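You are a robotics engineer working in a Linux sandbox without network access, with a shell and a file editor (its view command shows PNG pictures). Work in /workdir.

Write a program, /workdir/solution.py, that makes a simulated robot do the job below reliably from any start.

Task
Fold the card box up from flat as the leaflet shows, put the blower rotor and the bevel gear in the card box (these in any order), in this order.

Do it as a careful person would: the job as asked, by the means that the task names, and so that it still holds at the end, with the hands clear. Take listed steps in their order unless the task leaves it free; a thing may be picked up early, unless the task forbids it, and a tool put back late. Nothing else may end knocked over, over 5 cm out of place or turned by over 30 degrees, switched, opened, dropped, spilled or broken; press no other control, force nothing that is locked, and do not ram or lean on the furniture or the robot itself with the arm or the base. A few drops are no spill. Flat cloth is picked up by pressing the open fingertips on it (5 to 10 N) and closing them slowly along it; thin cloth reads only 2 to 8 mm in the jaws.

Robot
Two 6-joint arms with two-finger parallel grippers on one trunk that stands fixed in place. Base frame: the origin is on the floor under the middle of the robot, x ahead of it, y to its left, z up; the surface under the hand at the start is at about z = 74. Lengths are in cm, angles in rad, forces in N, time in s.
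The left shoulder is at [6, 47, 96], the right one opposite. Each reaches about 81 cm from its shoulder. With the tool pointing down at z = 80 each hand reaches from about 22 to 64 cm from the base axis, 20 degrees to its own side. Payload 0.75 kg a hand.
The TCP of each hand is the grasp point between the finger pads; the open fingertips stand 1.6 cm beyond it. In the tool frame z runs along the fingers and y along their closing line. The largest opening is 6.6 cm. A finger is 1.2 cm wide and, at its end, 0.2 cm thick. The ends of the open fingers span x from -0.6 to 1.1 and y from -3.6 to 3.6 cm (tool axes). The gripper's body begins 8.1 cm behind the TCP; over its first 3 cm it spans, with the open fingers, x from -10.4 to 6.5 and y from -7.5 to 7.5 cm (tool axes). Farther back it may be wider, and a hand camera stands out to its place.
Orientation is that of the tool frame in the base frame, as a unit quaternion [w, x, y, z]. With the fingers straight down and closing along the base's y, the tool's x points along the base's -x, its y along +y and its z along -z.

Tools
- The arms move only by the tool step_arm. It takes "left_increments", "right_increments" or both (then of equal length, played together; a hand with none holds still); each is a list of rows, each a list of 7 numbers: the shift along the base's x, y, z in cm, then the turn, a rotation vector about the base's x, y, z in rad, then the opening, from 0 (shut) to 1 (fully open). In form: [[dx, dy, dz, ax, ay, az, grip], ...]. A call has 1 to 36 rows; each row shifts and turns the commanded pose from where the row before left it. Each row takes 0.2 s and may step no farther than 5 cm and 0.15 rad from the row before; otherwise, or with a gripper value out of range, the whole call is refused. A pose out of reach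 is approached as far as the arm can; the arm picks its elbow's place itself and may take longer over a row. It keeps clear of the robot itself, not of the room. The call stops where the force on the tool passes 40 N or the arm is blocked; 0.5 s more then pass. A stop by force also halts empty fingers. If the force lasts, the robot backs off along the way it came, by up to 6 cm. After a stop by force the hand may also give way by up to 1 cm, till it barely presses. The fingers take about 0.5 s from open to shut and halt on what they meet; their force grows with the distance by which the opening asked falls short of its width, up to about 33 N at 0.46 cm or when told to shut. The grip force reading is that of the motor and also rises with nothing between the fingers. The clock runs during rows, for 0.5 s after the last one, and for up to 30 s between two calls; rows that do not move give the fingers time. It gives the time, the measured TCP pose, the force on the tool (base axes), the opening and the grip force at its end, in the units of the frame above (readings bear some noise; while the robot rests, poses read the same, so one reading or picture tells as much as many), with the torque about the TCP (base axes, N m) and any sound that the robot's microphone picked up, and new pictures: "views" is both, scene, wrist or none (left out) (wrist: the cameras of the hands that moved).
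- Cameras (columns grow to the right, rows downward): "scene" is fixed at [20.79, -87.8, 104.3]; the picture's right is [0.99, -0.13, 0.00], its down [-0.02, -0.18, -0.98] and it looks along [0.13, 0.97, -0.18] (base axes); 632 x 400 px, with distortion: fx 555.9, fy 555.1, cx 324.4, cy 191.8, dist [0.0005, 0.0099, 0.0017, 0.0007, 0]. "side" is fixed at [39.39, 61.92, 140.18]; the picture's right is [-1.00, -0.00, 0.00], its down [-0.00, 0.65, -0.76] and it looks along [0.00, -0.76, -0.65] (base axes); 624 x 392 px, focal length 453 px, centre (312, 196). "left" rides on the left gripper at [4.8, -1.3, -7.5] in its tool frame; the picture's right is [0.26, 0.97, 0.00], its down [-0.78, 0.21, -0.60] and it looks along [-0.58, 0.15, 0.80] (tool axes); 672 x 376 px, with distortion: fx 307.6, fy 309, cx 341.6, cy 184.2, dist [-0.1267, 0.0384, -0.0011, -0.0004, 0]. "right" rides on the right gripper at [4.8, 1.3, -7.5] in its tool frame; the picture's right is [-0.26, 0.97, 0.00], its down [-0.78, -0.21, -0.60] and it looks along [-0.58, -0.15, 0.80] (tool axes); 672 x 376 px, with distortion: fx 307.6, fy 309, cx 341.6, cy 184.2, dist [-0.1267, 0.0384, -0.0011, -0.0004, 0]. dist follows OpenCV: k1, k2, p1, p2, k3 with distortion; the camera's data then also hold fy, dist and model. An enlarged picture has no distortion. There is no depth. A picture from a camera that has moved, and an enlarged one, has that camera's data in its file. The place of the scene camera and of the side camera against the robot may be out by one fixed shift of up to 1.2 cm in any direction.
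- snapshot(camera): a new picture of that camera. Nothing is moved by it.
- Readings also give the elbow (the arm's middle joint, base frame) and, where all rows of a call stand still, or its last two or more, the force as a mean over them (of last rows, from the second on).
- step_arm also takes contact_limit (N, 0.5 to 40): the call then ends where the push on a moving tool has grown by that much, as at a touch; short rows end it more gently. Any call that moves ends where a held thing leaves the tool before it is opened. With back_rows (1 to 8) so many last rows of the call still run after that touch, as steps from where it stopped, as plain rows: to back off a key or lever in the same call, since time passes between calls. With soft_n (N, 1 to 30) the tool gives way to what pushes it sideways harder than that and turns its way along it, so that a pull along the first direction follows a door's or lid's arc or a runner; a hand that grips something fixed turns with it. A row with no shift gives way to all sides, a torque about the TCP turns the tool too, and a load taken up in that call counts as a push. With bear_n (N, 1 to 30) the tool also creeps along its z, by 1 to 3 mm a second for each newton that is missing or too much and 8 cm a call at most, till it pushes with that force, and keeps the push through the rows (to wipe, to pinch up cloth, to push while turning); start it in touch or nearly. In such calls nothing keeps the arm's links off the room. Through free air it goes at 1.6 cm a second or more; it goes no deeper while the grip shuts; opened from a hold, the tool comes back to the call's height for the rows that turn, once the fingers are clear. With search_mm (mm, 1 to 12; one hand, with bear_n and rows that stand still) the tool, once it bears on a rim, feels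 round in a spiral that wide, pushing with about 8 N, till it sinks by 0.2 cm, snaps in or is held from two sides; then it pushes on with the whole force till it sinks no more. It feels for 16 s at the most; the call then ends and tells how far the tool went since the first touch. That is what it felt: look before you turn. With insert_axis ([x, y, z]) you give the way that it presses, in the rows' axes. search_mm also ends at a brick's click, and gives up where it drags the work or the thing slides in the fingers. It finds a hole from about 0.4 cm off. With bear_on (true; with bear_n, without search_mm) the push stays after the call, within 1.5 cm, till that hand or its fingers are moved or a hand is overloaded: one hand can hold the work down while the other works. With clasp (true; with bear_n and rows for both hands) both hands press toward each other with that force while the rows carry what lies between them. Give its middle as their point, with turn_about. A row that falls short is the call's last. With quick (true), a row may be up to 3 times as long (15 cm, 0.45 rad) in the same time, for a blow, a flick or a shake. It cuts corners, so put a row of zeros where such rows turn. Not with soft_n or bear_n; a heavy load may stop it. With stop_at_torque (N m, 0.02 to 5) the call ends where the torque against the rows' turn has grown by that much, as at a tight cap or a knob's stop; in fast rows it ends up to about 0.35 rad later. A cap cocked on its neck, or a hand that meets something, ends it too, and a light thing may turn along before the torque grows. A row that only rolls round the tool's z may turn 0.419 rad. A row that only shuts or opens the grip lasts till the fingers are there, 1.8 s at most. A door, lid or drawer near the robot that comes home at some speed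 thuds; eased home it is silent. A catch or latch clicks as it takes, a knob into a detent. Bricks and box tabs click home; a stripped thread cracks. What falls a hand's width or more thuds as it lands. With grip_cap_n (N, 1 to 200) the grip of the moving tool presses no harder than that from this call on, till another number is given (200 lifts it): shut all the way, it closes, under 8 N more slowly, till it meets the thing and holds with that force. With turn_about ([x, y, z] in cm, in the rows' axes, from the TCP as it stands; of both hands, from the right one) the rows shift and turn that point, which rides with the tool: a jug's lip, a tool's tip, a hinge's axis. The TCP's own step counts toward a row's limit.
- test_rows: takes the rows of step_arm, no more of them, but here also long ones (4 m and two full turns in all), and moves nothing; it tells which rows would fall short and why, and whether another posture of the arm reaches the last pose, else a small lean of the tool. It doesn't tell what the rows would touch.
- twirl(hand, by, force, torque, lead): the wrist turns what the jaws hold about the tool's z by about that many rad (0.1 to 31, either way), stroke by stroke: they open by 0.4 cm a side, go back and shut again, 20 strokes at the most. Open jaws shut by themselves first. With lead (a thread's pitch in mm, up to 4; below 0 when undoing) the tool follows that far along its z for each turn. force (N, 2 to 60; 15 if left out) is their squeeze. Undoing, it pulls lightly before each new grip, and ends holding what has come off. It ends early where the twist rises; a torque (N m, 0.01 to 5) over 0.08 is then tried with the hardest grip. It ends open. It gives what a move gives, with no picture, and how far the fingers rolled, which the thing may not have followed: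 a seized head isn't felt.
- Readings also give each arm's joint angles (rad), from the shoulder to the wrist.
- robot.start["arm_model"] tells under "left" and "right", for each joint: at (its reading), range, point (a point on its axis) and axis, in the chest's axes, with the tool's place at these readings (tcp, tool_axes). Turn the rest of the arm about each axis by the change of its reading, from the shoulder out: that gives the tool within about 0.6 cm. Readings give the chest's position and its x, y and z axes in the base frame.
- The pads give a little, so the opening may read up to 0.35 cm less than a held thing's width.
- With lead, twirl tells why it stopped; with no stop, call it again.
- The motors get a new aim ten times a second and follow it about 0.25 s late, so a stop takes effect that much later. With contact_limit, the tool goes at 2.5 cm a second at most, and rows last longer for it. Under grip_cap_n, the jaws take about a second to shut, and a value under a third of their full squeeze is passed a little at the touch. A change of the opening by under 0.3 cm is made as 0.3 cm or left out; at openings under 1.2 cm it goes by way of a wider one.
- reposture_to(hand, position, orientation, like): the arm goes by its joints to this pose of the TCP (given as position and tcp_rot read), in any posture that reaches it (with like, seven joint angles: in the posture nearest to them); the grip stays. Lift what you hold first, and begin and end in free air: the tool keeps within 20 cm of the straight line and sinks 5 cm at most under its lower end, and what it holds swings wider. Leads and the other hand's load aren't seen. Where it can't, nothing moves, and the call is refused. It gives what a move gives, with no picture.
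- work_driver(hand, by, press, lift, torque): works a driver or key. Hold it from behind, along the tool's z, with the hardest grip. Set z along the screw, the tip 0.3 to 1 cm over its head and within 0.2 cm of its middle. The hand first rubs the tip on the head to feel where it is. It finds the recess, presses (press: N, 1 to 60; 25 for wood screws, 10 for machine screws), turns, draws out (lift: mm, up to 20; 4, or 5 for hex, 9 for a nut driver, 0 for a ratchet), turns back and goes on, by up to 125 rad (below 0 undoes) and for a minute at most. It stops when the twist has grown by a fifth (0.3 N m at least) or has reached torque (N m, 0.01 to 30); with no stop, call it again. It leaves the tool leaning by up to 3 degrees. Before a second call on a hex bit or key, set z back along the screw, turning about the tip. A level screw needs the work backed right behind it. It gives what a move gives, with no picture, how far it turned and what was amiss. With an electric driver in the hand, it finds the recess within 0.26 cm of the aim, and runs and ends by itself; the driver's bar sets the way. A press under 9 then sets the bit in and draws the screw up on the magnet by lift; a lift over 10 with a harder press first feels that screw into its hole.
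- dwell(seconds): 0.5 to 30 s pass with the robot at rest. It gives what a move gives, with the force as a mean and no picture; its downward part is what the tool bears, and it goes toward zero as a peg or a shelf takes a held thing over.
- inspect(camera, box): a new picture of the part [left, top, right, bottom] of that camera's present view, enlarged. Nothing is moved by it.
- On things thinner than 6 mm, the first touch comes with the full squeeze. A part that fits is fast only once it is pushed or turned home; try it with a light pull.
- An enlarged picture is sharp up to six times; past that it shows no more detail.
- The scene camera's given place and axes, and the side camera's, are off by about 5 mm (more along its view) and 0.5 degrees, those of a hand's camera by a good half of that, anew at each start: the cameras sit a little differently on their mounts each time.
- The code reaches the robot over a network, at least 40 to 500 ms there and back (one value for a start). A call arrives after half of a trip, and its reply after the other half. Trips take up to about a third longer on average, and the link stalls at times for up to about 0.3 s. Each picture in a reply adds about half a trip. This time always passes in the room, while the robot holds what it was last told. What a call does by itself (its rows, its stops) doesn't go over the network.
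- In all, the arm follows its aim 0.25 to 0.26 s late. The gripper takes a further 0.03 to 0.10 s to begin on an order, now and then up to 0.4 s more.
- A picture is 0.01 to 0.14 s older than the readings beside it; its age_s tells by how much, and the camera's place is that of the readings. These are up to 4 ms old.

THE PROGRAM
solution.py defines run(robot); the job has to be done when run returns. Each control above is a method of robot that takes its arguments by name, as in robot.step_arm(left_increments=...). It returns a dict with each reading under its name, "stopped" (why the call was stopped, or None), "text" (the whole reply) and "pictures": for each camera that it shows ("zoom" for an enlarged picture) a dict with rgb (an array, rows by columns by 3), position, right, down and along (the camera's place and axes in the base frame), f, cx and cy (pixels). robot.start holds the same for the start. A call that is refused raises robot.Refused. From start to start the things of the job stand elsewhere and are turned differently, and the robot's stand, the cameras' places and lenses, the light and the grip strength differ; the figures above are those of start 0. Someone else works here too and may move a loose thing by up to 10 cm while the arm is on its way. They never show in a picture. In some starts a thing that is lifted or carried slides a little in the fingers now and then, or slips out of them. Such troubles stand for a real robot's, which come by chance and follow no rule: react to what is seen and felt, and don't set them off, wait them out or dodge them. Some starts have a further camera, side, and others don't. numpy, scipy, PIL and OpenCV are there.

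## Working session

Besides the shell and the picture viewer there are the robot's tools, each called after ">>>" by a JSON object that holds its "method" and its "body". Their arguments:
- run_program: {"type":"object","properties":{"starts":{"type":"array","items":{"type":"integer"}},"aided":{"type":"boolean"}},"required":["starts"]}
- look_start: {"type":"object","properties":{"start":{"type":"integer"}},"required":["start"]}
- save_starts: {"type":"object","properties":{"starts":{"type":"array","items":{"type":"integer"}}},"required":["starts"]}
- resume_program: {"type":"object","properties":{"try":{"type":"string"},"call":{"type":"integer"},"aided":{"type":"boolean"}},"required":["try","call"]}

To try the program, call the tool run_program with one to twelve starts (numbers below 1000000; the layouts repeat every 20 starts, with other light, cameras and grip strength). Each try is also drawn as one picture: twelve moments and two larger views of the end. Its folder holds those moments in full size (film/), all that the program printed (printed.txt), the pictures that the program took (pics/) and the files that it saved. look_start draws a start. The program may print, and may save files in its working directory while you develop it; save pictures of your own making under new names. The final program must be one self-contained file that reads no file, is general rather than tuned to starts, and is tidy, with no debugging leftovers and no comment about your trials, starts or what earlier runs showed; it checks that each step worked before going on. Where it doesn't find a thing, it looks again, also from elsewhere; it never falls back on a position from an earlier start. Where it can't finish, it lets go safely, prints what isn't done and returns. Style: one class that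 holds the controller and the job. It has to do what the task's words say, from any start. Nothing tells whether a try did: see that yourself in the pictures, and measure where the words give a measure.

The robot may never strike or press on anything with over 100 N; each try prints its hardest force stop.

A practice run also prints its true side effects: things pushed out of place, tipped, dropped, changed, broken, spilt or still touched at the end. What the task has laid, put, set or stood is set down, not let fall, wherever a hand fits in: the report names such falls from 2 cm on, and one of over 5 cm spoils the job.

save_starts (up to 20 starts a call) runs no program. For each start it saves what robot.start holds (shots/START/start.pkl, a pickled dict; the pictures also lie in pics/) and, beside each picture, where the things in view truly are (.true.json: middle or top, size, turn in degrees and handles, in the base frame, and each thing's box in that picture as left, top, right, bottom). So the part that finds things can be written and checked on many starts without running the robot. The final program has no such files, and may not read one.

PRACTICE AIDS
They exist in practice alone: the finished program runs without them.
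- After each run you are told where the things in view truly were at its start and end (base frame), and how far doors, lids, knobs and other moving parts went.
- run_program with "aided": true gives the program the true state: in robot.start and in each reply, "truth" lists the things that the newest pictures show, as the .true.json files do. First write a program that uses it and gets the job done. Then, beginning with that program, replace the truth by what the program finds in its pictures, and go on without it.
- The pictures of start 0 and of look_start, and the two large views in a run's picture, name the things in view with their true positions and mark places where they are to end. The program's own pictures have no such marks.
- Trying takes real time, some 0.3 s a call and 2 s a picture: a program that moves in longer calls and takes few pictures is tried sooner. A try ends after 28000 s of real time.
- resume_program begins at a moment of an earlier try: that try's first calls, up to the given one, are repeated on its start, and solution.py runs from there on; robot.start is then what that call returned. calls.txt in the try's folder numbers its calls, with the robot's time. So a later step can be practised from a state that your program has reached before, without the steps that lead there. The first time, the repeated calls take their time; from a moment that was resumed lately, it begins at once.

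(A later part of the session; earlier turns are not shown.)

```bash
cd /workdir && sed -n 1,430p p3.py
```

```text
# ---- The robot and the job ----

DOWN = np.diag([-1.0, 1.0, -1.0])
NO_PUSH = np.zeros(3)
JOINTS = [0, 1, 3, 4, 5, 6]
PLAY = np.array([4.5, 11.0, 8.5, 2.5, 2.5, 5.5]) * 1e-3  # rad by which friction holds each joint behind its aim
SAG = np.array([0, 0.62, 0, 0.5, 0.4, 0]) * 1e-3  # rad for each cm of level lever
GIVE = 1 / np.array([6500, 28000, 16000, 2500, 2500, 1300])  # rad for each N cm
MOST_LEAD = np.array([1.1, 1.1, 1.1, 0.022, 0.022, 0.022])
WALL_LENGTH, WALL_MOMENT = 6.25, 30.0
WALLS, EARS = (1, -1), ((-1, 1), (1, 1), (1, -1), (-1, -1))
PLACES = dict(zip(PARTS, ((0, 1.5), (0, -4.0))))
WORST_MATCH = 0.1
FIRST_HEADING = -6  # the blank turns the other way as it is worked on
WALL_X = {1: 32, -1: 38.5}
STATIONS = ((28, 26, -8), (28, 4, -28)), ((36, 16, -18), (25, 10, -22)), ((30, 32, -6), (30, 8, -34))
NEAREST = 27.5  # the least x for a pressing hand, for the trunk's sake


def other(hand):
    return HANDS[hand == "left"]


def own_side(hand):
    return 1 if hand == "left" else -1


def hand_at(end):
    return HANDS[end < 0]


def flap(end, *values):
    return {outer(end) + k: value for k, value in enumerate(values)}


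class BoxJob:
    """A step that does not work raises RuntimeError; the hands are then cleared and the scene is looked at afresh."""

    def __init__(self, robot):
        self.robot = robot
        self.reading = robot.start
        self.aim, self.grip, self.push, self.sense, self.ahead = {}, {}, {}, {}, {}
        self.offset, self.twist, self.doubt, self.camera, self.white = {}, {}, {}, {}, {}
        self.home = {hand: self.joints(hand) for hand in HANDS}
        for hand in HANDS:
            self.aim[hand] = self.read(hand)
            self.grip[hand], self.push[hand], self.sense[hand] = 1.0, NO_PUSH, np.zeros(6)
            self.ahead[hand] = self.lead(hand, self.joints(hand))
            self.offset[hand], self.twist[hand], self.doubt[hand] = np.zeros(3), np.eye(3), (0, 0, 0.5, 4, 4, 4)
            view = make_view(robot.start["pictures"][hand])
            axes = self.read(hand)[1].T @ view.axes
            self.camera[hand] = find_mount(view, np.array([4.8, -1.3 * own_side(hand), -7.5]), axes, self.opening(hand)), axes
        self.box, self.angles, self.parts = np.zeros(3), np.zeros(13), {}
        self.pinching, self.clicks, self.misses = None, 0, 0
        self.carried, self.lean, self.foot = None, 0, 0.0
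        self.seen, self.squared, self.locked, self.packed = False, False, set(), set()

    # ---- Where things are ----

    def read(self, hand):
        return np.array(self.reading[hand + "_position"], float), from_quaternion(self.reading[hand + "_tcp_rot"])

    def corrected(self, hand, pose):
        return pose[0] + pose[1] @ TIP + self.offset[hand], self.twist[hand] @ pose[1]

    def pose(self, hand):
        """The point between the fingertips and the tool's axes, as they truly are."""
        return self.corrected(hand, self.read(hand))

    def target(self, hand):
        """The same for the pose that the hand was last sent to."""
        return self.corrected(hand, self.aim[hand])

    def opening(self, hand):
        return float(self.reading[hand + "_opening"])

    def force(self, hand):
        return np.array(self.reading[hand + "_ft_force"], float)

    def frame(self):
        return turn(EZ, self.box[2])

    def world(self, point):
        return self.frame() @ np.asarray(point, float) + [self.box[0], self.box[1], TABLE]

    def local(self, point):
        return self.frame().T @ (point - [self.box[0], self.box[1], TABLE])

    def changed(self, changes):
        angles = self.angles.copy()
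        angles[list(changes)] = list(changes.values())
        return angles

    def on_panel(self, index, point, changes):
        """Where a point of the flat blank is, in the box's frame, with these creases' angles changed."""
        rotations, shifts = place_panels((0, 0, 0), self.changed(changes))
        return rotations[index] @ point + shifts[index] - TABLE * EZ

    def on_flap(self, end, rise, roll, distance):
        """A point on the underside of an end flap's last panel, with the flap raised and its top rolled by these angles."""
        return self.on_panel(outer(end) + 2, [0, distance * end, 0], flap(end, rise, roll / 2, roll / 2))

    def tool(self, yaw=0.0, lean_x=0.0, lean_y=0.0, swing=0.0):
        """Tool axes: fingers down, turned by yaw, the wrist tipped toward the box's +x and +y, all of it turned by swing."""
        return self.frame() @ turn(EZ, swing) @ turn(EY, lean_x) @ turn(EX, -lean_y) @ turn(EZ, yaw) @ DOWN

    def by_finger(self, point, axes, side, opening=OPEN):
        """Where the hand must be for the lowest corner of its finger on this side to be at a point of the box's frame."""
        across = axes[:, 1] * np.sign(axes[:, 1] @ self.frame() @ side)
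        return self.world(point) + 0.5 * abs(axes[2, 0]) * EZ - across * opening / 2

    def station(self, x=32, reach=25, least=17):
        """A pose for the box at this x, so far left that a flap which reaches this far stays off the tray round the parts."""
        a, b = self.parts.values()
        along = unit(a - b)
        tray = np.vstack([np.linspace(a + 5 * along, b - 5 * along, 19) + s * np.cross(along, EZ) for s in (-4.5, 0, 4.5)])
        return np.array([x, max([least] + [y + reach for y in tray[abs(tray[:, 0] - x) < 8.3, 1]]), 0.0])

    def flap_station(self, end):
        return self.station(32, 13.5, 10) if end < 0 else self.station(32, 12.3, 7)

    # ---- The arms ----

    def joints(self, hand):
        return np.array(self.reading[hand + "_joint angles"], float)[JOINTS]

    def chain(self, hand, joints):
        """The TCP, the tool's axes and the Jacobian at these joint angles."""
        model = self.robot.start["arm_model"][hand]
        rotation, shift = np.array(self.reading["chest axes"]).T, np.array(self.reading["chest position"], float)
        points, axes = [], []
        for k, angle in zip(JOINTS, joints):
            point, axis = np.array(model["point"][k]), unit(model["axis"][k])
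            points.append(rotation @ point + shift)
            axes.append(rotation @ axis)
            r = from_rotvec(axis * (angle - model["at"][k]))
            shift, rotation = shift + rotation @ (point - r @ point), rotation @ r
        position = rotation @ model["tcp"] + shift
        return position, rotation @ np.transpose(model["tool_axes"]), np.c_[np.cross(axes, position - points), axes].T

    def solve(self, hand, joints, position, axes, rounds=2):
        for _ in range(rounds):
            now, now_axes, jacobian = self.chain(hand, joints)
            weighted = jacobian * [[1], [1], [1], [20], [20], [20]]
            miss = np.r_[position - now, 20 * rotvec(axes @ now_axes.T)]
            joints = joints + np.clip(np.linalg.solve(weighted.T @ weighted + 0.5 * np.eye(6), weighted.T @ miss), -0.4, 0.4)
        return joints

    def reaches(self, hand, point, axes, margin=0.04):
        """Whether the arm can take this pose with its joints inside their ranges and the elbow still bent."""
        axes = self.twist[hand].T @ axes
        position = point - self.offset[hand] - axes @ TIP
        joints = self.home[hand]
        start, start_axes, _ = self.chain(hand, joints)
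        swing = rotvec(axes @ start_axes.T)
        for t in np.linspace(1 / 8, 1, 8):
            joints = self.solve(hand, joints, start + (position - start) * t, from_rotvec(swing * t) @ start_axes, 3)
        low, high = np.array(self.robot.start["arm_model"][hand]["range"])[JOINTS].T
        return (np.linalg.norm(self.chain(hand, joints)[0] - position) < 0.1
                and (joints > low + margin).all() and (joints < high - margin).all())

    def first_reachable(self, hand, points, choices):
        """The first of these sets of arguments of tool() with which the hand reaches all these points of the box's frame."""
        for choice in choices:
            if all(self.reaches(hand, self.world(point), self.tool(*choice)) for point in points):
                log(' axes', hand, choice)  #D
                return choice
        log(' unreachable', hand, points, choices[0], self.box)  #D
        raise RuntimeError("the work lies out of reach")

    def lead(self, hand, joints):
        """How far the command must lie from a pose, given the joints' friction and sag and the wanted push."""
        position, axes, jacobian = self.chain(hand, joints)
        load = jacobian.T @ np.r_[self.push[hand], np.cross(axes @ TIP, self.push[hand])]
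        ahead, ahead_axes, _ = self.chain(hand, joints + PLAY * self.sense[hand] + SAG * jacobian[2] + GIVE * load)
        return np.r_[ahead - position, rotvec(ahead_axes @ axes.T)]

    def rows(self, hand, path):
        """Command rows that take a hand along a list of (TCP, tool axes, grip, push)."""
        position, axes = self.aim[hand]
        joints = self.solve(hand, self.joints(hand), position, axes)
        rows = []
        for next_position, next_axes, self.grip[hand], self.push[hand] in path:
            before, joints = joints, self.solve(hand, joints, next_position, next_axes)
            self.sense[hand] = np.clip(self.sense[hand] + (joints - before) / 0.0015, -1, 1)
            lead = self.ahead[hand] + np.clip(self.lead(hand, joints) - self.ahead[hand], -MOST_LEAD, MOST_LEAD)
            swing = from_rotvec(lead[3:]) @ next_axes @ axes.T @ from_rotvec(-self.ahead[hand][3:])
            shift = next_position - position + lead[:3] - self.ahead[hand][:3]
            rows.append([*map(float, shift), *map(float, rotvec(swing)), self.grip[hand]])
            position, axes, self.ahead[hand] = next_position, next_axes, lead
        self.aim[hand] = position, axes
        return rows

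    def take(self, reply):
        self.reading = reply
        self.clicks += sum(line.count("click") for line in reply["text"].splitlines() if line.startswith("heard"))
        self.heard(reply)  #D

    def move(self, speed=3.0, spin=0.11, rebase=True, **ways):
        """Send hands through lists of (fingertip point, tool axes, grip, push); None or nothing keeps what was."""
        options = {k: ways.pop(k) for k in list(ways) if k not in HANDS}
        paths = {hand: [] for hand in ways}
        state = {hand: (*self.target(hand), self.grip[hand], self.push[hand]) for hand in ways}
        for leg in range(max(map(len, ways.values()))):
            goals = {hand: [old if new is None else new for old, new in itertools.zip_longest(state[hand], way[min(leg, len(way) - 1)])]
                     for hand, way in ways.items()}
            swings = {hand: rotvec(goals[hand][1] @ state[hand][1].T) for hand in ways}
            count = max(math.ceil(max(np.linalg.norm(goals[hand][0] - state[hand][0]) / speed, np.linalg.norm(swings[hand]) / spin,
                                      np.linalg.norm(goals[hand][3] - state[hand][3]) / 6, 1)) for hand in ways)
            for hand, t in itertools.product(ways, np.arange(1, count + 1) / count):
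                (point, axes, _, push), goal = state[hand], goals[hand]
                axes = self.twist[hand].T @ from_rotvec(swings[hand] * t) @ axes
                position = point + (goal[0] - point) * t - self.offset[hand] - axes @ TIP
                paths[hand].append((position, axes, float(np.clip(goal[2], 0, 1)), push + (goal[3] - push) * t))
            state = goals
        for first in range(0, max(map(len, paths.values())), 36):
            rows = {hand + "_increments": self.rows(hand, path[first:first + 36]) for hand, path in paths.items()}
            self.take(self.robot.step_arm(**rows, **options))
            if self.reading["stopped"]:
                for hand in HANDS:
                    self.push[hand], self.aim[hand] = NO_PUSH, self.read(hand)
                    self.ahead[hand] = self.lead(hand, self.joints(hand))
                raise RuntimeError("a move was stopped")
        miss = max(np.linalg.norm(self.aim[hand][0] - self.read(hand)[0]) for hand in ways)
        if rebase:
            self.aim.update({hand: self.read(hand) for hand in ways})
        if miss > 1.5 and "short by" in self.reading["text"]:
            raise RuntimeError("a pose was out of reach")

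    def go(self, hand, point=None, axes=None, grip=None, push=None, **options):
        self.move(**{hand: [(point, axes, grip, push)]}, **options)

    def keep(self, seconds):
        """Hold a fold: the longer a crease is held, the less it springs back."""
        self.take(self.robot.dwell(seconds=seconds))

    def anchor(self, hand, axes=1):
        """Take the place where a pressing hand has stuck as its aim, along these axes. Returns how far off it was."""
        miss = (self.pose(hand)[0] - self.target(hand)[0]) * axes
        self.aim[hand] = self.aim[hand][0] + miss, self.aim[hand][1]
        self.ahead[hand] = self.ahead[hand] - np.r_[miss, 0, 0, 0]
        return np.linalg.norm(miss)

    def settle(self, hand, point, axes):
        """Go to a pose in free air, and correct what is left."""
        for _ in range(3):
            now, now_axes = self.pose(hand)
            if np.linalg.norm(point - now) < 0.15 and np.linalg.norm(rotvec(axes @ now_axes.T)) < 0.01:
                return
            self.go(hand, point, axes)

    def travel(self, hand, point, axes, grip, height=12):
        """Up, across and down."""
        if self.pinching == hand:
            self.pinching = None
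            self.move(**{hand: [(None, None, 0.45, NO_PUSH), (), ()]})
        start, start_axes = self.target(hand)
        high = [np.r_[p[:2], max(p[2], TABLE + height)] for p in (start, point)]
        halfway = [((high[0] + high[1]) / 2, DOWN)] if np.linalg.norm(rotvec(axes @ start_axes.T)) > 2.2 else []
        self.move(**{hand: [(None, None, None, NO_PUSH), (high[0],), *halfway, (high[1], axes, grip), (point,)]})

    def withdraw(self, hand, distance):
        """Lift a hand off the box and take it at least this far from the box's middle, to its own side."""
        side, now = own_side(hand), self.local(self.pose(hand)[0])
        if now[1] * side < distance - 2 or now[2] < 12:
            self.travel(hand, self.world([0, distance * side, 16]), self.tool(90 * side, 0, 15 * side), 1)

    # ---- Looking ----

    def hand_view(self, hand):
        reply = self.robot.snapshot(camera=hand)
        self.heard(reply)  #D
        view = make_view(reply["pictures"][hand], self.white.get(hand, (1, 1, 1)))
        mount_view(view, *self.pose(hand), *self.camera[hand], self.opening(hand))
        if hand not in self.white:
            self.white[hand] = table_colour(view)
            sort_colours(view, view.rgb / np.float32(self.white[hand]))
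        return view

    def match(self, hand, views, poses, box_sd, loose, guesses):
        """Update the box's pose, the loose creases' angles and the hand's own error from its views.

        Each guess names other angles that creases may have; the one that suits the pictures best is kept.
        """
        angle_sd = np.zeros(13)
        angle_sd[list(loose)] = list(loose.values())
        fits = [fit_box(views, pose, self.changed(guess), box_sd, angle_sd, self.doubt[hand]) for pose in poses for guess in guesses]
        fit = min(fits, key=lambda fit: fit.cost)
        self.matched(hand, views, poses, box_sd, angle_sd, guesses, fits, fit)  #D
        if fit.wrong > WORST_MATCH:
            raise RuntimeError("the box does not look as it should")
        self.box, self.angles = fit.box, fit.angles
        self.offset[hand] = self.offset[hand] + fit.views[0].pivot - views[0].pivot
        self.twist[hand] = fit.views[0].axes @ views[0].axes.T @ self.twist[hand]
        if fit.edges > 80:
            self.doubt[hand] = (0, 0, 0.25, 1, 1, 0.5)
        return fit.views

    def look(self, hand, box_sd=(0.7, 0.7, 2), loose=None, guesses=({},)):
        self.offset[hand] = self.offset[hand] / 2
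        self.match(hand, [self.hand_view(hand)], [self.box], box_sd, loose or {}, guesses)

    def view_end(self, end, side, loose, guesses=({},)):
        """Look at one end of the box from above."""
        hand, spot = hand_at(end), [3 * side, 8 * end, 17]
        choice = self.first_reachable(hand, [spot, [0, 6 * end, 17]], [(90 * end, 0, lean * end) for lean in range(12, 40, 4)])
        self.travel(hand, self.world(spot), self.tool(*choice), 1)
        self.look(hand, (1, 1, 3), loose, guesses)

    def clear_hands(self):
        """Let go of the box and draw both hands back. A part in the hand is kept."""
        if self.carried and self.opening("right") < 2.5:
            self.carried = None
        self.pinching = None
        for hand in HANDS:
            point, axes = self.target(hand)
            if point[2] < TABLE + 14:
                grip = None if self.carried and hand == "right" else max(self.grip[hand], 0.45)
                high = point + (TABLE + 16 - point[2]) * unit(EZ - axes[:, 2])
                self.move(**{hand: [(None, None, None, NO_PUSH), (point + 0.3 * EZ, None, grip), (), (high,)]})

    def views_from(self, *stations):
        """Pictures from high over the table, with the hands at each of these (x, left y, right y)."""
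        views = {hand: [] for hand in HANDS}
        for x, *ys in stations:
            grips = 1, None if self.carried else 1
            self.move(**{hand: [(np.array([x, y, TABLE + 26]), turn(EY, 20) @ DOWN, grip)] for hand, y, grip in zip(HANDS, ys, grips)})
            for hand in HANDS:
                views[hand].append(self.hand_view(hand))
        return views

    def survey(self):
        """Find the box, the state of its folds and the parts."""
        self.clear_hands()
        self.misses += 1
        views = self.views_from(*STATIONS[(self.misses - 1) % len(STATIONS)])
        loose = {index: 5 for index in range(1, 13) if abs(self.angles[index]) > 10}
        poses = search_box(views["left"], self.angles)
        views["left"] = self.match("left", views["left"], poses, (3, 3, 6), loose, self.states())
        with contextlib.suppress(RuntimeError):
            views["right"] = self.match("right", views["right"], [self.box], (0.3, 0.3, 0.3), {}, [{}])
        sightings = [{name: find_part(view, name) for name in PARTS} for view in views["left"] + views["right"]]
        sightings.sort(key=lambda found: -sum(score for score, _ in found.values()))
        for name in PARTS:
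            if name not in self.packed and name != self.carried:
                places = [found[name][1] for found in sightings if found[name][0] > 0.6]
                log(' part', name, [round(f[name][0], 2) for f in sightings], places, self.T.get(name, {}).get('centre'))  #D
                if places:
                    self.parts[name] = places[0]
                elif name not in self.parts or len(self.locked) == 2:
                    raise RuntimeError(f"the {name} is not in sight")
        self.seen, self.misses = True, 0

    def states(self):
        """The ways in which the step that is under way may have left the creases."""
        for side in WALLS:
            if self.angles[wall(side)] < 62:
                return [{}] + [{wall(side): angle} for angle in (50, 85) if self.angles[wall(side)] > 10]
        for side, end in EARS:
            if self.angles[ear(side, end)] < 62:
                return [{ear(side, end): angle} for angle in (-5, 40, 80)]
        for end in {-1, 1} - self.locked:
            return [flap(end, *angles) for angles in ((0, 0, 0), (20, 5, 0), (50, 24, 3), (52, 56, 37), (90, 85, 95))]
        return [{}]

    # ---- Holding and shifting the card ----

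    def pressing_spot(self, hand, spots, least, goal):
        """The first of these spots, and a lean away from the other hand, with which a hand can press now and at the goal."""
        s = own_side(hand)
        for (x, y), more in itertools.product(spots, range(0, 38 - least, 3)):
            axes = turn(EZ, 2 * more * s) @ turn(EX, -(least + more) * s) @ turn(EZ, (90 - 2 * more) * s) @ DOWN
            places = self.world([x, y, 0]), turn(EZ, goal[2]) @ [x, y, 0] + [*goal[:2], TABLE]
            if all(place[0] > NEAREST and self.reaches(hand, place + d, axes) for place in places for d in (EX - 3 * EZ, 7 * EZ)):
                log(' hover', hand, (x, y), least + more)  #D
                return x, y, axes
        log(' unreachable', hand, spots, self.box)  #D
        raise RuntimeError("the card lies out of reach")

    def hover(self, hand, x, y, axes, grip=0.0):
        """Bring a hand to just over a spot on the card."""
        self.travel(hand, self.world([x, y, 0]) - 10 * axes[:, 2], axes, 1, 9)
        self.look(hand)
        self.move(**{hand: [(self.by_finger([x, y, 7], axes, EX, 0), axes, grip)]})
        self.go(hand, self.by_finger([x, y, 1.3], axes, EX, 0))

    def bear(self, newtons, *hands):
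        """From just over the card, put the fingertips down and keep them pressing."""
        self.move(rebase=False, **{hand: [(self.target(hand)[0] - 0.9 * EZ,), (None, None, None, -newtons * EZ)] for hand in hands})
        for _ in range(3):
            if max([self.anchor(hand, EZ) for hand in hands]) < 0.1:
                break
            self.move(rebase=False, **{hand: [()] for hand in hands})

    def ease(self, hand):
        self.move(**{hand: [(None, None, None, NO_PUSH), (self.target(hand)[0] + EZ,)]})

    def clamp(self, hand):
        """From just over the card, press it down firmly. The reading holds the joints' friction as well."""
        self.bear(16, hand)
        for _ in range(3):
            lack = 21 - self.force(hand)[2]
            if abs(lack) < 2.5:
                break
            self.go(hand, push=self.push[hand] - np.clip(lack, -6, 6) * EZ, rebase=False)
        self.show(hand, 'clamp %s' % self.push[hand])  #D

    def drag(self, change, *hands):
        """Shift and turn the card under the fingertips that press on it. The soft arms lag, so they are sent a little too far."""
        spots = {hand: self.local(self.pose(hand)[0]) for hand in hands}
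        start, ways = self.box.copy(), {hand: [] for hand in hands}
        for t in np.linspace(0, 1, 5):
            self.box = start + t * (change + np.r_[0.7 * unit(change[:2]), 0.15 * change[2] + np.clip(change[2], -2, 2)])
            for hand in hands:
                ways[hand].append(self.world(spots[hand]) * [1, 1, 0] + self.target(hand)[0] * EZ)
        self.move(speed=0.9, rebase=False, **{
            hand: [(None, None, None, -10 * EZ)] + [(b, None, None, 3.3 * unit(b - a) - 10 * EZ) for a, b in zip(way, way[1:])]
            + [(), (None, None, None, -10 * EZ)] for hand, way in ways.items()})
        self.box = start + change
        for hand in hands:
            self.anchor(hand)
            self.show(hand, 'slid %s' % self.box)  #D

    def hold(self, hand, spot, x, least=28, grip=0.0, firm=False):
        """Press the card down at this spot, and drag it till its middle is at this x and clear of the tray."""
        change = (self.station(x) - self.box) * [1, 1, 0]
        change *= np.linalg.norm(change) > 1.3
        now = self.local(self.pose(hand)[0])
        self.withdraw(other(hand), 12 if hand == "right" else 22)
        if np.linalg.norm(now[:2] - spot) > 2 or now[2] > 1.5 or self.force(hand)[2] < 8 or not self.push[hand].any():
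```

```bash
cd /workdir && sed -n 430,900p p3.py
```

```text
        if np.linalg.norm(now[:2] - spot) > 2 or now[2] > 1.5 or self.force(hand)[2] < 8 or not self.push[hand].any():
            spots = spot, np.add(spot, (0, 0.9 * own_side(hand)))
            self.hover(hand, *self.pressing_spot(hand, spots, least, self.box + change), grip)
        elif firm or change.any():
            self.ease(hand)
        else:
            return
        if change.any():
            self.bear(12, hand)
            self.drag(change, hand)
            self.ease(hand)
        self.clamp(hand) if firm else self.bear(12, hand)
        self.show(hand, 'hold')  #D

    def slide_blank(self):
        """Slide and turn the flat blank with both hands, till it lies across in front of the robot."""
        goal = self.station() + FIRST_HEADING * EZ
        spots = {"left": [(x, y) for y in (14, 20, 8) for x in (0, 5, -5)] + [(11, 8)],
                 "right": [(x, y) for y in (-14, -20, -8) for x in (0, 5, -5)] + [(11, -8)]}
        for hand, spot in [(hand, self.pressing_spot(hand, spots[hand], 13, goal)) for hand in HANDS]:
            self.hover(hand, *spot)
        self.bear(10, *HANDS)
        self.drag(goal - self.box, *HANDS)
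        self.seen = False

    def pinch_wall(self, hand):
        """Take the back wall between the fingers, upright."""
        if self.pinching == hand and self.opening(hand) > 0.08:
            return
        s = own_side(hand)
        spot = np.array([6.85, 3.5 * s, 3.2])
        self.withdraw(other(hand), 22)
        choice = self.first_reachable(hand, [spot, spot + 9 * EZ], [(90 * s, 1, lean * s) for lean in range(18, 35, 4)])
        self.travel(hand, self.world(spot + [-2, 0, 9]), self.tool(*choice), 1)
        self.look(hand, (1, 1, 3), {wall(side): 2 for side in WALLS if self.angles[wall(side)] > 10})
        axes = self.tool(*choice)
        self.pinching = hand
        self.move(grip_cap_n=200, **{hand: [(self.world(spot) - 5 * axes[:, 2], axes, 0.6), (self.world(spot),), (None, None, 0), ()]})
        self.show(hand, 'pinched')  #D
        if self.opening(hand) < 0.08:
            raise RuntimeError("the fingers missed the wall")

    def carry(self, hand, goal):
        """Slide and turn the box to this pose by the wall that the hand pinches, and keep it down on the table."""
        if np.linalg.norm((goal - self.box) * [1, 1, 0.2]) > 1.3:
            (point, axes), spot, frame = self.target(hand), self.local(self.pose(hand)[0]), self.frame()
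            self.box = np.array(goal, float)
            there = np.r_[self.world(spot)[:2], point[2]], self.frame() @ frame.T @ axes
            self.move(speed=1.5, spin=0.06, rebase=False, **{hand: [(None, None, None, NO_PUSH), there]})
        self.go(hand, push=-7 * EZ, rebase=False)
        self.show(hand, 'carried')  #D

    def straighten(self):
        """Bring a partly folded box that lies askew or far off back in front of the robot."""
        hand = "left" if self.box[1] > 2 else "right"
        self.pinch_wall(hand)
        self.carry(hand, self.station())
        self.view_end(own_side(hand), 0, {})

    # ---- The long walls ----

    def wall_tool(self, side, points, yaw, lean_x, lean_y):
        return self.first_reachable("left", points, [(yaw - less, lean_x * side, lean_y + more) for more in (0, 10) for less in (0, 10, 20)])

    def open_wall(self, side):
        """Catch a flat wall's edge with a finger's lowest corner and turn it up, so that it springs back to a gap over the table."""
        self.hold("right", (0.5 * side, -13.5), WALL_X[side], grip=1, firm=True)
        choice = self.wall_tool(side, [[10.2 * side, -9.3, 1], [6 * side, -9.3, 4], [11 * side, -9.3, 7]], 90 + 13 * side, 7, 8)

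        def at(radius, height):
            return self.by_finger([(6.65 + radius) * side, -9.3, height], self.tool(*choice), side * EX)

        self.travel("left", at(WALL_LENGTH - 1, 8), self.tool(*choice), 1, 9)
        self.look("left", (1, 1, 3), {wall(side): 2}, [{}, {wall(side): 22}])
        if self.angles[wall(side)] > 12:
            return
        self.angles[wall(side)] = 0
        axes, inward, down = self.tool(*choice), -side * self.frame() @ EX, self.push["right"] * EZ
        self.go("left", at(WALL_LENGTH + 0.45, 3), axes)
        self.settle("left", at(WALL_LENGTH + 0.45, 0.6), axes)
        self.move(rebase=False, left=[(at(WALL_LENGTH + 0.45, 0), axes), (None, None, None, -7 * EZ)])
        floor = (self.pose("left")[0] - at(0, 0))[2]
        self.show('left', 'down %.2f' % floor)  #D
        way = [(at(WALL_LENGTH, floor), None, None, n * inward - d * EZ) for n, d in ((4, 8), (8, 8), (9, 6), (9, 3.5), (9, 1))]
        for a in (2, 5, 9, 14, 20, 26, 32, 38, 44, 50, 56):
            radial, tangent = inward * cos(a) - EZ * sin(a), inward * sin(a) + EZ * cos(a)
            way.append((at(WALL_LENGTH * cos(a), floor + WALL_LENGTH * sin(a)), None, None,
                        9 * min(1, 1.35 - a / 80) * radial + 3 * min(a / 10, 1) * tangent))
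        for step in way:
            self.move(rebase=False, left=[step], right=[(None, None, None, down - (0.65 + 0.2 * side) * step[3] * [1, 1, 0])])
            self.miss('left')  #D
        self.move(rebase=False, right=[(None, None, None, down / 2)],
                  left=[(at(WALL_LENGTH + 1, WALL_LENGTH * sin(56)), None, None, NO_PUSH), (at(WALL_LENGTH + 1.5, 7),)])
        self.aim["left"] = self.read("left")
        self.look("left", (0.7, 0.7, 3), {wall(side): 8}, [{wall(side): a} for a in (2, 14, 26)])
        if self.angles[wall(side)] < 10:
            self.angles[wall(side)] = min(self.angles[wall(side)], 2)

    def raise_wall(self, side):
        """Put one finger under a wall's raised edge and carry the wall well past upright, from where it springs back."""
        index = wall(side)
        self.hold("right", (-1.2 * side, -9.2), WALL_X[side], firm=True)
        choice = self.wall_tool(side, [[10.5 * side, -2.5, 1], [3 * side, -2.5, 6], [-1.5 * side, -2.5, 2]], 90, 12.5 + 1.5 * side, 12)
        down = self.push["right"] * EZ

        def carrying(a, gap=-0.25):
            if a > 75:
                radius, height = (WALL_LENGTH - 1.35) * cos(a) + 0.15 * sin(a), (WALL_LENGTH - 1.35) * sin(a) - 0.15 * cos(a)
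            else:
                below = min(1.35, WALL_LENGTH * sin(a) - 0.15)
                radius, height = WALL_LENGTH * cos(a) - below * 0.25 + gap, WALL_LENGTH * sin(a) - below
            return self.by_finger([(6.65 + radius) * side, -2.5, HALF_CARD + height], self.tool(*choice), side * EX)

        def bend(angles, shares):
            inward, held = -side * self.frame() @ EX, self.pose("right")[0]
            pushes = [share * (WALL_MOMENT / (WALL_LENGTH - 1.35 * (a > 75)) * (EZ * cos(a) + inward * sin(a)) + 3 * max(cos(1.3 * a), 0) * inward)
                      for a, share in zip(angles, shares)]
            self.move(speed=1.2, rebase=False, left=[(carrying(a), None, None, push) for a, push in zip(angles, pushes)],
                      right=[(None, None, None, down - 0.8 * push * [1, 1, 0]) for push in pushes])
            self.box[:2] += (self.pose("right")[0] - held)[:2]
            self.miss('left')  #D

        self.travel("left", carrying(self.angles[index], 0.8) + 7 * EZ, self.tool(*choice), 1, 7)
        self.look("left", loose={index: 3}, guesses=[{}, {index: 1}])
        start = self.angles[index]
        if start < 10:
            return
        self.go("left", carrying(start, 0.8) + 3 * EZ, self.tool(*choice))
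        self.settle("left", carrying(start, 0.8), self.tool(*choice))
        for part in np.array_split(np.linspace(start, 145, 18), 6):
            bend(part, np.minimum((part - start) / 20, 1))
        self.keep(14)
        self.miss('left')  #D
        bend(np.linspace(145, 87, 7), np.linspace(0.8, 0, 7))
        self.move(left=[(carrying(75, 1), None, None, NO_PUSH), (carrying(75, 1) + 4 * EZ,), (self.world([0, 1, 13]),)])
        ears = [ear(side, end) for end in (-1, 1)]
        self.look("left", (1, 1, 4), {index: 6, **dict.fromkeys(ears, 3)}, [{}, {index: 60}, {index: 85, **dict.fromkeys(ears, -8)}])

    def square_walls(self, end):
        """Push the long walls, which sag outward as their ears are folded, upright again."""
        hand = hand_at(end)
        if not self.push[other(hand)].any():
            self.hover(other(hand), *self.pressing_spot(other(hand), [(0, -3 * end)], 16, self.box), 1)
            self.bear(12, other(hand))
        for side in WALLS:
            choice = self.first_reachable(hand, [[3 * side, 7 * end, 3], [6 * side, 7 * end, 9]],
                                          [(90 * end, 0, lean * end) for lean in range(18, 40, 3)])
            axes = self.tool(*choice)
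            start, stop = (self.by_finger([x * side, 7 * end, 4], axes, side * EX) for x in (9.6, 6.75))
            self.travel(hand, start, axes, 1, 9)
            self.go(hand, stop, push=-1.5 * side * self.frame() @ EX, speed=1, rebase=False)
            self.keep(2)
            self.miss(hand)  #D
            self.move(**{hand: [((start + stop) / 2, None, None, NO_PUSH), (start + 5 * EZ,)]})
            self.angles[wall(side)] = 86
        self.squared = True

    # ---- The ears ----

    def fold_ear(self, side, end, peak=136):
        """Push an ear round its crease with one fingertip, low down and near its end, so that its wall stays put."""
        hand, index, x = hand_at(end), ear(side, end), 31 if side > 0 else 37
        if end > 0:
            self.hold("right", (1.2, -9.2), x)
        else:
            self.hold("left", (0, 3), x, 16, grip=1)
        self.view_end(end, side, {wall(1): 4, wall(-1): 4, ear(1, end): 5, ear(-1, end): 5})

        def arc(angle):
            reach = np.interp(angle, (0, 70), (5.1, 4.6))
            return self.on_panel(index, [8.2 * side, (10.5 + reach) * end, 0], {index: angle, wall(side): 85})

        def at(angle, opening, newtons):
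            axes = self.tool(choice[0], side * np.interp(angle, (20, 110), (8, -12)), *choice[2:])
            push = newtons * self.frame() @ unit(arc(angle + 1) - arc(angle))
            return self.by_finger(arc(angle), axes, side * EX, opening), axes, opening / OPEN, push

        def ahead(angle):
            return at(angle, np.interp(angle, (0, 50, 90, 112), (5, 2.4, 2.4, 0)), 2 * (angle > -10))

        choice = self.first_reachable(hand, [arc(90), arc(peak) + [1, -1.5 * end, 0]],
                                      [((102 - lean) * end, -12 * side, lean * end, (lean - 12) * end) for lean in range(12, 40, 4)])
        start, axes, grip, _ = ahead(-28)
        self.travel(hand, start + 7 * EZ, axes, grip)
        self.go(hand, start, speed=2)
        for part in np.array_split(np.linspace(-16, peak, 16), 4):
            self.move(rebase=False, **{hand: [ahead(a) for a in part]})
            self.miss(hand)  #D
        self.keep(10)
        self.move(**{hand: [at(a, 0, 0) for a in np.linspace(peak - 15, 65, 5)]})
        self.view_end(end, side, {wall(side): 4, index: 8}, [{index: a} for a in (0, 45, 85)])

    # ---- The end walls ----

    def view_flap(self, end, *guesses):
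        self.view_end(end, 0, {**flap(end, 5, 6, 6), ear(1, end): 4, ear(-1, end): 4}, [flap(end, *guess) for guess in guesses])

    def crease_flap(self, end, lift=3.0):
        """Lift the box a little by its wall, put a finger under an end flap, raise the flap and bend its top over."""
        hand, holder, choice = hand_at(end), hand_at(-end), (0, 0, 35 * end)
        self.pinch_wall(holder)
        self.carry(holder, self.station() if end < 0 else self.flap_station(end))
        held = self.target(holder)[0]

        def at(point):
            return self.by_finger(point + 3 * EX, self.tool(*choice), end * EY), self.tool(*choice), 1

        def carrying(rise, roll):
            slope = max(rise + roll, 55)
            return self.on_flap(end, rise, roll, 23.77) - 2 * np.array([0, end * cos(slope), sin(slope)])

        def bend(states, newtons, shift=0.0):
            way, back, grip = [], [], self.target(holder)[0]
            for k, state in enumerate(states, 1):
                self.box[1] += shift / len(states)
                push = newtons * self.frame() @ unit(carrying(*np.add(state, 1)) - carrying(*state))
                way.append((*at(carrying(*state)), push))
                back.append((grip + shift * k / len(states) * EY, None, None, -7 * EZ - 0.8 * push * [1, 1, 0]))
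            self.move(speed=1.5, rebase=False, **{hand: way, holder: back})
            self.miss(hand)  #D

        self.view_flap(end, self.angles[outer(end):][:3])
        self.travel(hand, *at(np.array([0, 25 * end, 6])), 8)
        self.go(hand, *at(np.array([0, 25 * end, 1.2])), speed=2)
        self.go(holder, held + lift * EZ, push=NO_PUSH, speed=1)
        self.show(holder, 'lifted')  #D
        self.go(hand, *at(carrying(0, 0) + (lift - 0.2) * EZ), speed=1)
        self.miss(hand)  #D
        steps = np.linspace(0, 1, 7)[1:]
        self.move(rebase=False, **{hand: [(*at(carrying(30 * t, 0) + lift * (1 - t) * EZ), 1.5 * t * EZ) for t in steps],
                                   holder: [(held + lift * (1 - t) * EZ, None, None, -7 * t * EZ) for t in steps]})
        self.miss(hand)  #D
        bend(((38, 4), (48, 8)), 2.5)
        bend(((58, 13), (68, 20)), 2.5, self.flap_station(end)[1] - self.box[1])
        bend(((78, 30), (85, 43), (88, 58), (88, 72)), 2.5)
        self.keep(5)
        bend(((78, 62), (64, 50), (50, 38), (42, 28)), 0)
        self.go(hand, self.world([0, 17 * end, 15]))
        self.view_flap(end, (0, 0, 0), (18, 3, 0), (50, 24, 3))

    def roll_flap(self, end):
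        """Push an end flap over the ears with the inner finger, then pinch the doubled wall and push its tabs home."""
        hand, holder = hand_at(end), hand_at(-end)
        self.pinch_wall(holder)
        self.carry(holder, self.flap_station(end))
        self.view_flap(end, self.angles[outer(end):][:3])
        axes = self.tool(*self.first_reachable(hand, [[0, 8 * end, 7], [0, 9 * end, 0]], [(0, 0, lean * end) for lean in (3, 6)]))

        def at(point, opening=OPEN):
            return self.by_finger(point, axes, -end * EY, opening), axes, opening / OPEN

        def face(rise, roll):
            return self.on_flap(end, rise, roll, 22.0)

        def pushing(rise, roll):
            opening = OPEN if roll < 105 else np.interp(roll, (105, 170), (12.5, 11.3)) - face(rise, roll)[1] * end
            return (*at(face(rise, roll), min(opening, OPEN)), 4 * self.frame() @ unit(face(rise, roll + 1) - face(rise, roll)))

        edge = self.on_panel(outer(end) + 2, [0, 23.77 * end, HALF_CARD], {})
        if self.angles[outer(end) + 2] < 60:
            outside = np.array([0, (max(edge[1] * end, 14) + 1.8) * end, edge[2] - 1.6])
            self.travel(hand, *at(outside + 4.6 * EZ), 15)
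            self.go(hand, *at(outside))
            for states in (((55, 50), (63, 64), (70, 78), (78, 88)), ((83, 96), (86, 104), (87, 114), (87, 124)),
                           ((87, 134), (87, 144), (88, 154), (88, 164))):
                self.move(speed=1.0, rebase=False, **{hand: [pushing(*state) for state in states]})
                self.miss(hand)  #D
        else:
            self.travel(hand, self.world([0, 10.2 * end, 8]), axes, 0.7)
        self.lock_tabs(end, axes)

    def lock_tabs(self, end, axes):
        """Pinch an end wall low down till it is shut, then drag its inner side down so that the tabs drop into their slots."""
        hand, self.clicks = hand_at(end), 0
        for x in (0, 3, -3):
            self.go(hand, self.world([x, 10.3 * end, 1.4]), axes, 3.6 / OPEN, NO_PUSH, speed=1.5, grip_cap_n=200)
            self.move(rebase=False, **{hand: [(None, None, 0), (), (), ()]})
            self.show(hand, 'shut')  #D
            self.anchor(hand)
            middle = self.pose(hand)[0]
            self.move(rebase=False, grip_cap_n=10, **{hand: [(), (None, None, None, -10 * EZ), (middle - 0.4 * EZ,), ()]})
            self.show(hand, 'down')  #D
            self.move(grip_cap_n=200, **{hand: [(middle, None, 3.6 / OPEN, NO_PUSH), ()]})
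            if self.clicks >= 2:
                break
        self.move(**{hand: [(None, None, 0.7), (self.world([0, 9.5 * end, 11]),)]})
        if self.clicks:
            axes = self.tool(90 * end, 0, 4 * end)
            top = middle + self.frame() @ [-x, -0.55 * end, 0] + (TABLE + 6.7 - middle[2]) * EZ
            self.go(hand, top + 2.5 * EZ, axes, 0)
            self.settle(hand, top + 0.8 * EZ, axes)
            self.bear(16, hand)
            self.show(hand, 'top')  #D
        self.view_flap(end, (50, 24, 3), (52, 56, 37), (90, 85, 95))
        if self.angles[outer(end) + 2] < 60:
            self.squared = False
        elif self.clicks:
            self.locked.add(end)
            self.angles = self.changed({**flap(end, 90, 85, 95), ear(1, end): 90, ear(-1, end): 90})

    # ---- The parts ----

    def part_tool(self, name):
        """Tool axes for taking a part and for setting it down; they differ by a turn about the vertical only."""
        spot = [*PLACES[name], 0]
        _, _, lean = self.first_reachable("right", [spot, spot + 10 * EZ], [(-90, 0, -lean) for lean in range(12, 29, 4)])
        place = self.local(self.parts[name]) * [1, 1, 0]
        return self.tool(*self.first_reachable("right", [place, place + 9 * EZ], [(-90, 0, lean, swing) for swing in (0, 20, 40, 60)])), lean

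    def pick_part(self, name):
        self.withdraw("left", 22)
        axes, self.lean = self.part_tool(name)
        for height in (14, 7, 7):
            aim = self.parts[name] + 1.5 * EZ - (height - 1.5) / -axes[2, 2] * axes[:, 2]
            self.travel("right", aim, axes, 1, 0 if np.linalg.norm(self.pose("right")[0] - aim) < 9 else 14)
            score, place = find_part(self.hand_view("right"), name)
            log(' part', name, score, place, self.T.get(name, {}).get('centre')); self.save_view()  #D
            if score < 0.6:
                raise RuntimeError(f"the {name} is not where it was")
            moved, self.parts[name] = np.linalg.norm(place - self.parts[name]), place
            if height < 10 and moved < 1.2:
                break
        self.go("right", place + 4 * EZ, axes, 6.1 / OPEN)
        self.settle("right", place + 3.6 * EZ, axes)
        self.go("right", place + 0.1 * EZ, speed=1.2)
        touch = self.pose("right")[0]
        self.show('right', 'touch %s' % (touch - place))  #D
        if touch[2] > TABLE + 1.25:
            raise RuntimeError(f"a finger has landed on something beside the {name}")
        self.go("right", np.r_[place[:2], touch[2] + 0.2])
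        self.carried = name
        self.move(grip_cap_n=20, right=[(None, None, 0), (), (), (), (), ()])
        self.show('right', 'gripped %s' % (self.pose('right')[0] - place))  #D
        self.foot = self.pose("right")[0][2] - TABLE
        self.go("right", place + 4 * EZ, speed=1.5)
        self.zoom('side', place, 10)  #D
        if self.opening("right") < 2.5:
            raise RuntimeError(f"the {name} was not caught")

    def place_part(self, name):
        x, y = PLACES[name]
        self.travel("right", self.world([0, -11, 13]), self.tool(-90, 0, self.lean), None, 12)
        self.look("right", (1, 1, 3))
        axes = self.tool(-90, 0, self.lean)
        self.go("right", self.world([x, y, 10]), axes)
        self.go("right", self.world([x, y, self.foot + 1]), speed=1.5)
        if self.opening("right") < 2.5:
            raise RuntimeError(f"the {name} has slipped out")
        self.go("right", self.world([x, y, self.foot - 0.4]), speed=0.5)
        self.show('right', 'set')  #D
        self.carried = None
        self.move(grip_cap_n=200, right=[(None, None, (self.opening("right") + 1.1) / OPEN), (), ()])
        self.move(speed=2, right=[(self.world([x, y, 10]),), (self.world([x, y - 2, 13]), None, 1)])
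        score, place = find_part(self.hand_view("right"), name)
        log(' part', name, score, place, self.T.get(name, {}).get('centre')); self.save_view()  #D
        if score < 0.5 or (abs(self.local(place)[:2]) > [5, 8.5]).any():
            raise RuntimeError(f"the {name} is not in the box")
        self.packed.add(name)

    # ---- The whole job ----

    def next_step(self):
        """The first step that is not done yet, as a method and its arguments."""
        askew = abs(self.box[2]) > 14 or abs(self.box[0] - 35) > 7
        if self.angles[wall(1)] < 10:
            if abs(self.box[2] - FIRST_HEADING) > 8 or np.linalg.norm((self.box - self.station())[:2]) > 3:
                return (self.slide_blank,)
        elif askew and self.angles[wall(1)] > 70 and len(self.locked) < 2:
            return (self.straighten,)
        for side in WALLS:
            if self.angles[wall(side)] < (77 if max(self.angles[3:7]) < 30 else 62):
                return self.open_wall if self.angles[wall(side)] < 10 else self.raise_wall, side
        for side, end in EARS:
            if self.angles[ear(side, end)] < 62:
                return self.fold_ear, side, end
        for end in (-1, 1):
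            if end not in self.locked:
                if not self.squared:
                    return self.square_walls, end
                return self.crease_flap if self.angles[outer(end)] < 35 else self.roll_flap, end
        for name in PARTS:
            if name not in self.packed:
                return self.place_part if self.carried == name else self.pick_part, name
        return None

    def work(self):
        """Do step after step. Returns why the job could not be finished, or None."""
        tries, trouble = collections.Counter(), "a step would not work"
        while True:
            step = self.next_step() if self.seen else (self.survey,)
            if step is None:
                return None
            tries[step] += 1
            if tries[step] > (20 if step == (self.survey,) else 6):
                return trouble
            self.mark(step)  #D
            try:
                step[0](*step[1:])
            except (RuntimeError, self.robot.Refused) as error:
                self.failed(error)  #D
                trouble, self.seen = str(error), False

    def finish(self, trouble):
        """Set down what is still held, take the hands away and say how far the job got."""
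        for _ in range(3):
            try:
                if self.carried and self.opening("right") > 2.5:
                    self.travel("right", self.parts[self.carried] + self.foot * EZ, self.pose("right")[1], None)
                self.carried = None
                self.clear_hands()
                self.move(**{hand: [(np.array([30, 26 * own_side(hand), TABLE + 24]), DOWN, 1)] for hand in HANDS})
                break
            except (RuntimeError, self.robot.Refused):
                continue
        left = ["the box is not fully folded"] * (len(self.locked) < 2)
        left += [f"the {name} is not in the box" for name in PARTS if name not in self.packed]
        print(f"Not done: {'; '.join(left)} ({trouble})." if left else "The box is folded and both parts are in it.")


def run(robot):
    job = BoxJob(robot)
    job.finish(job.work())
```

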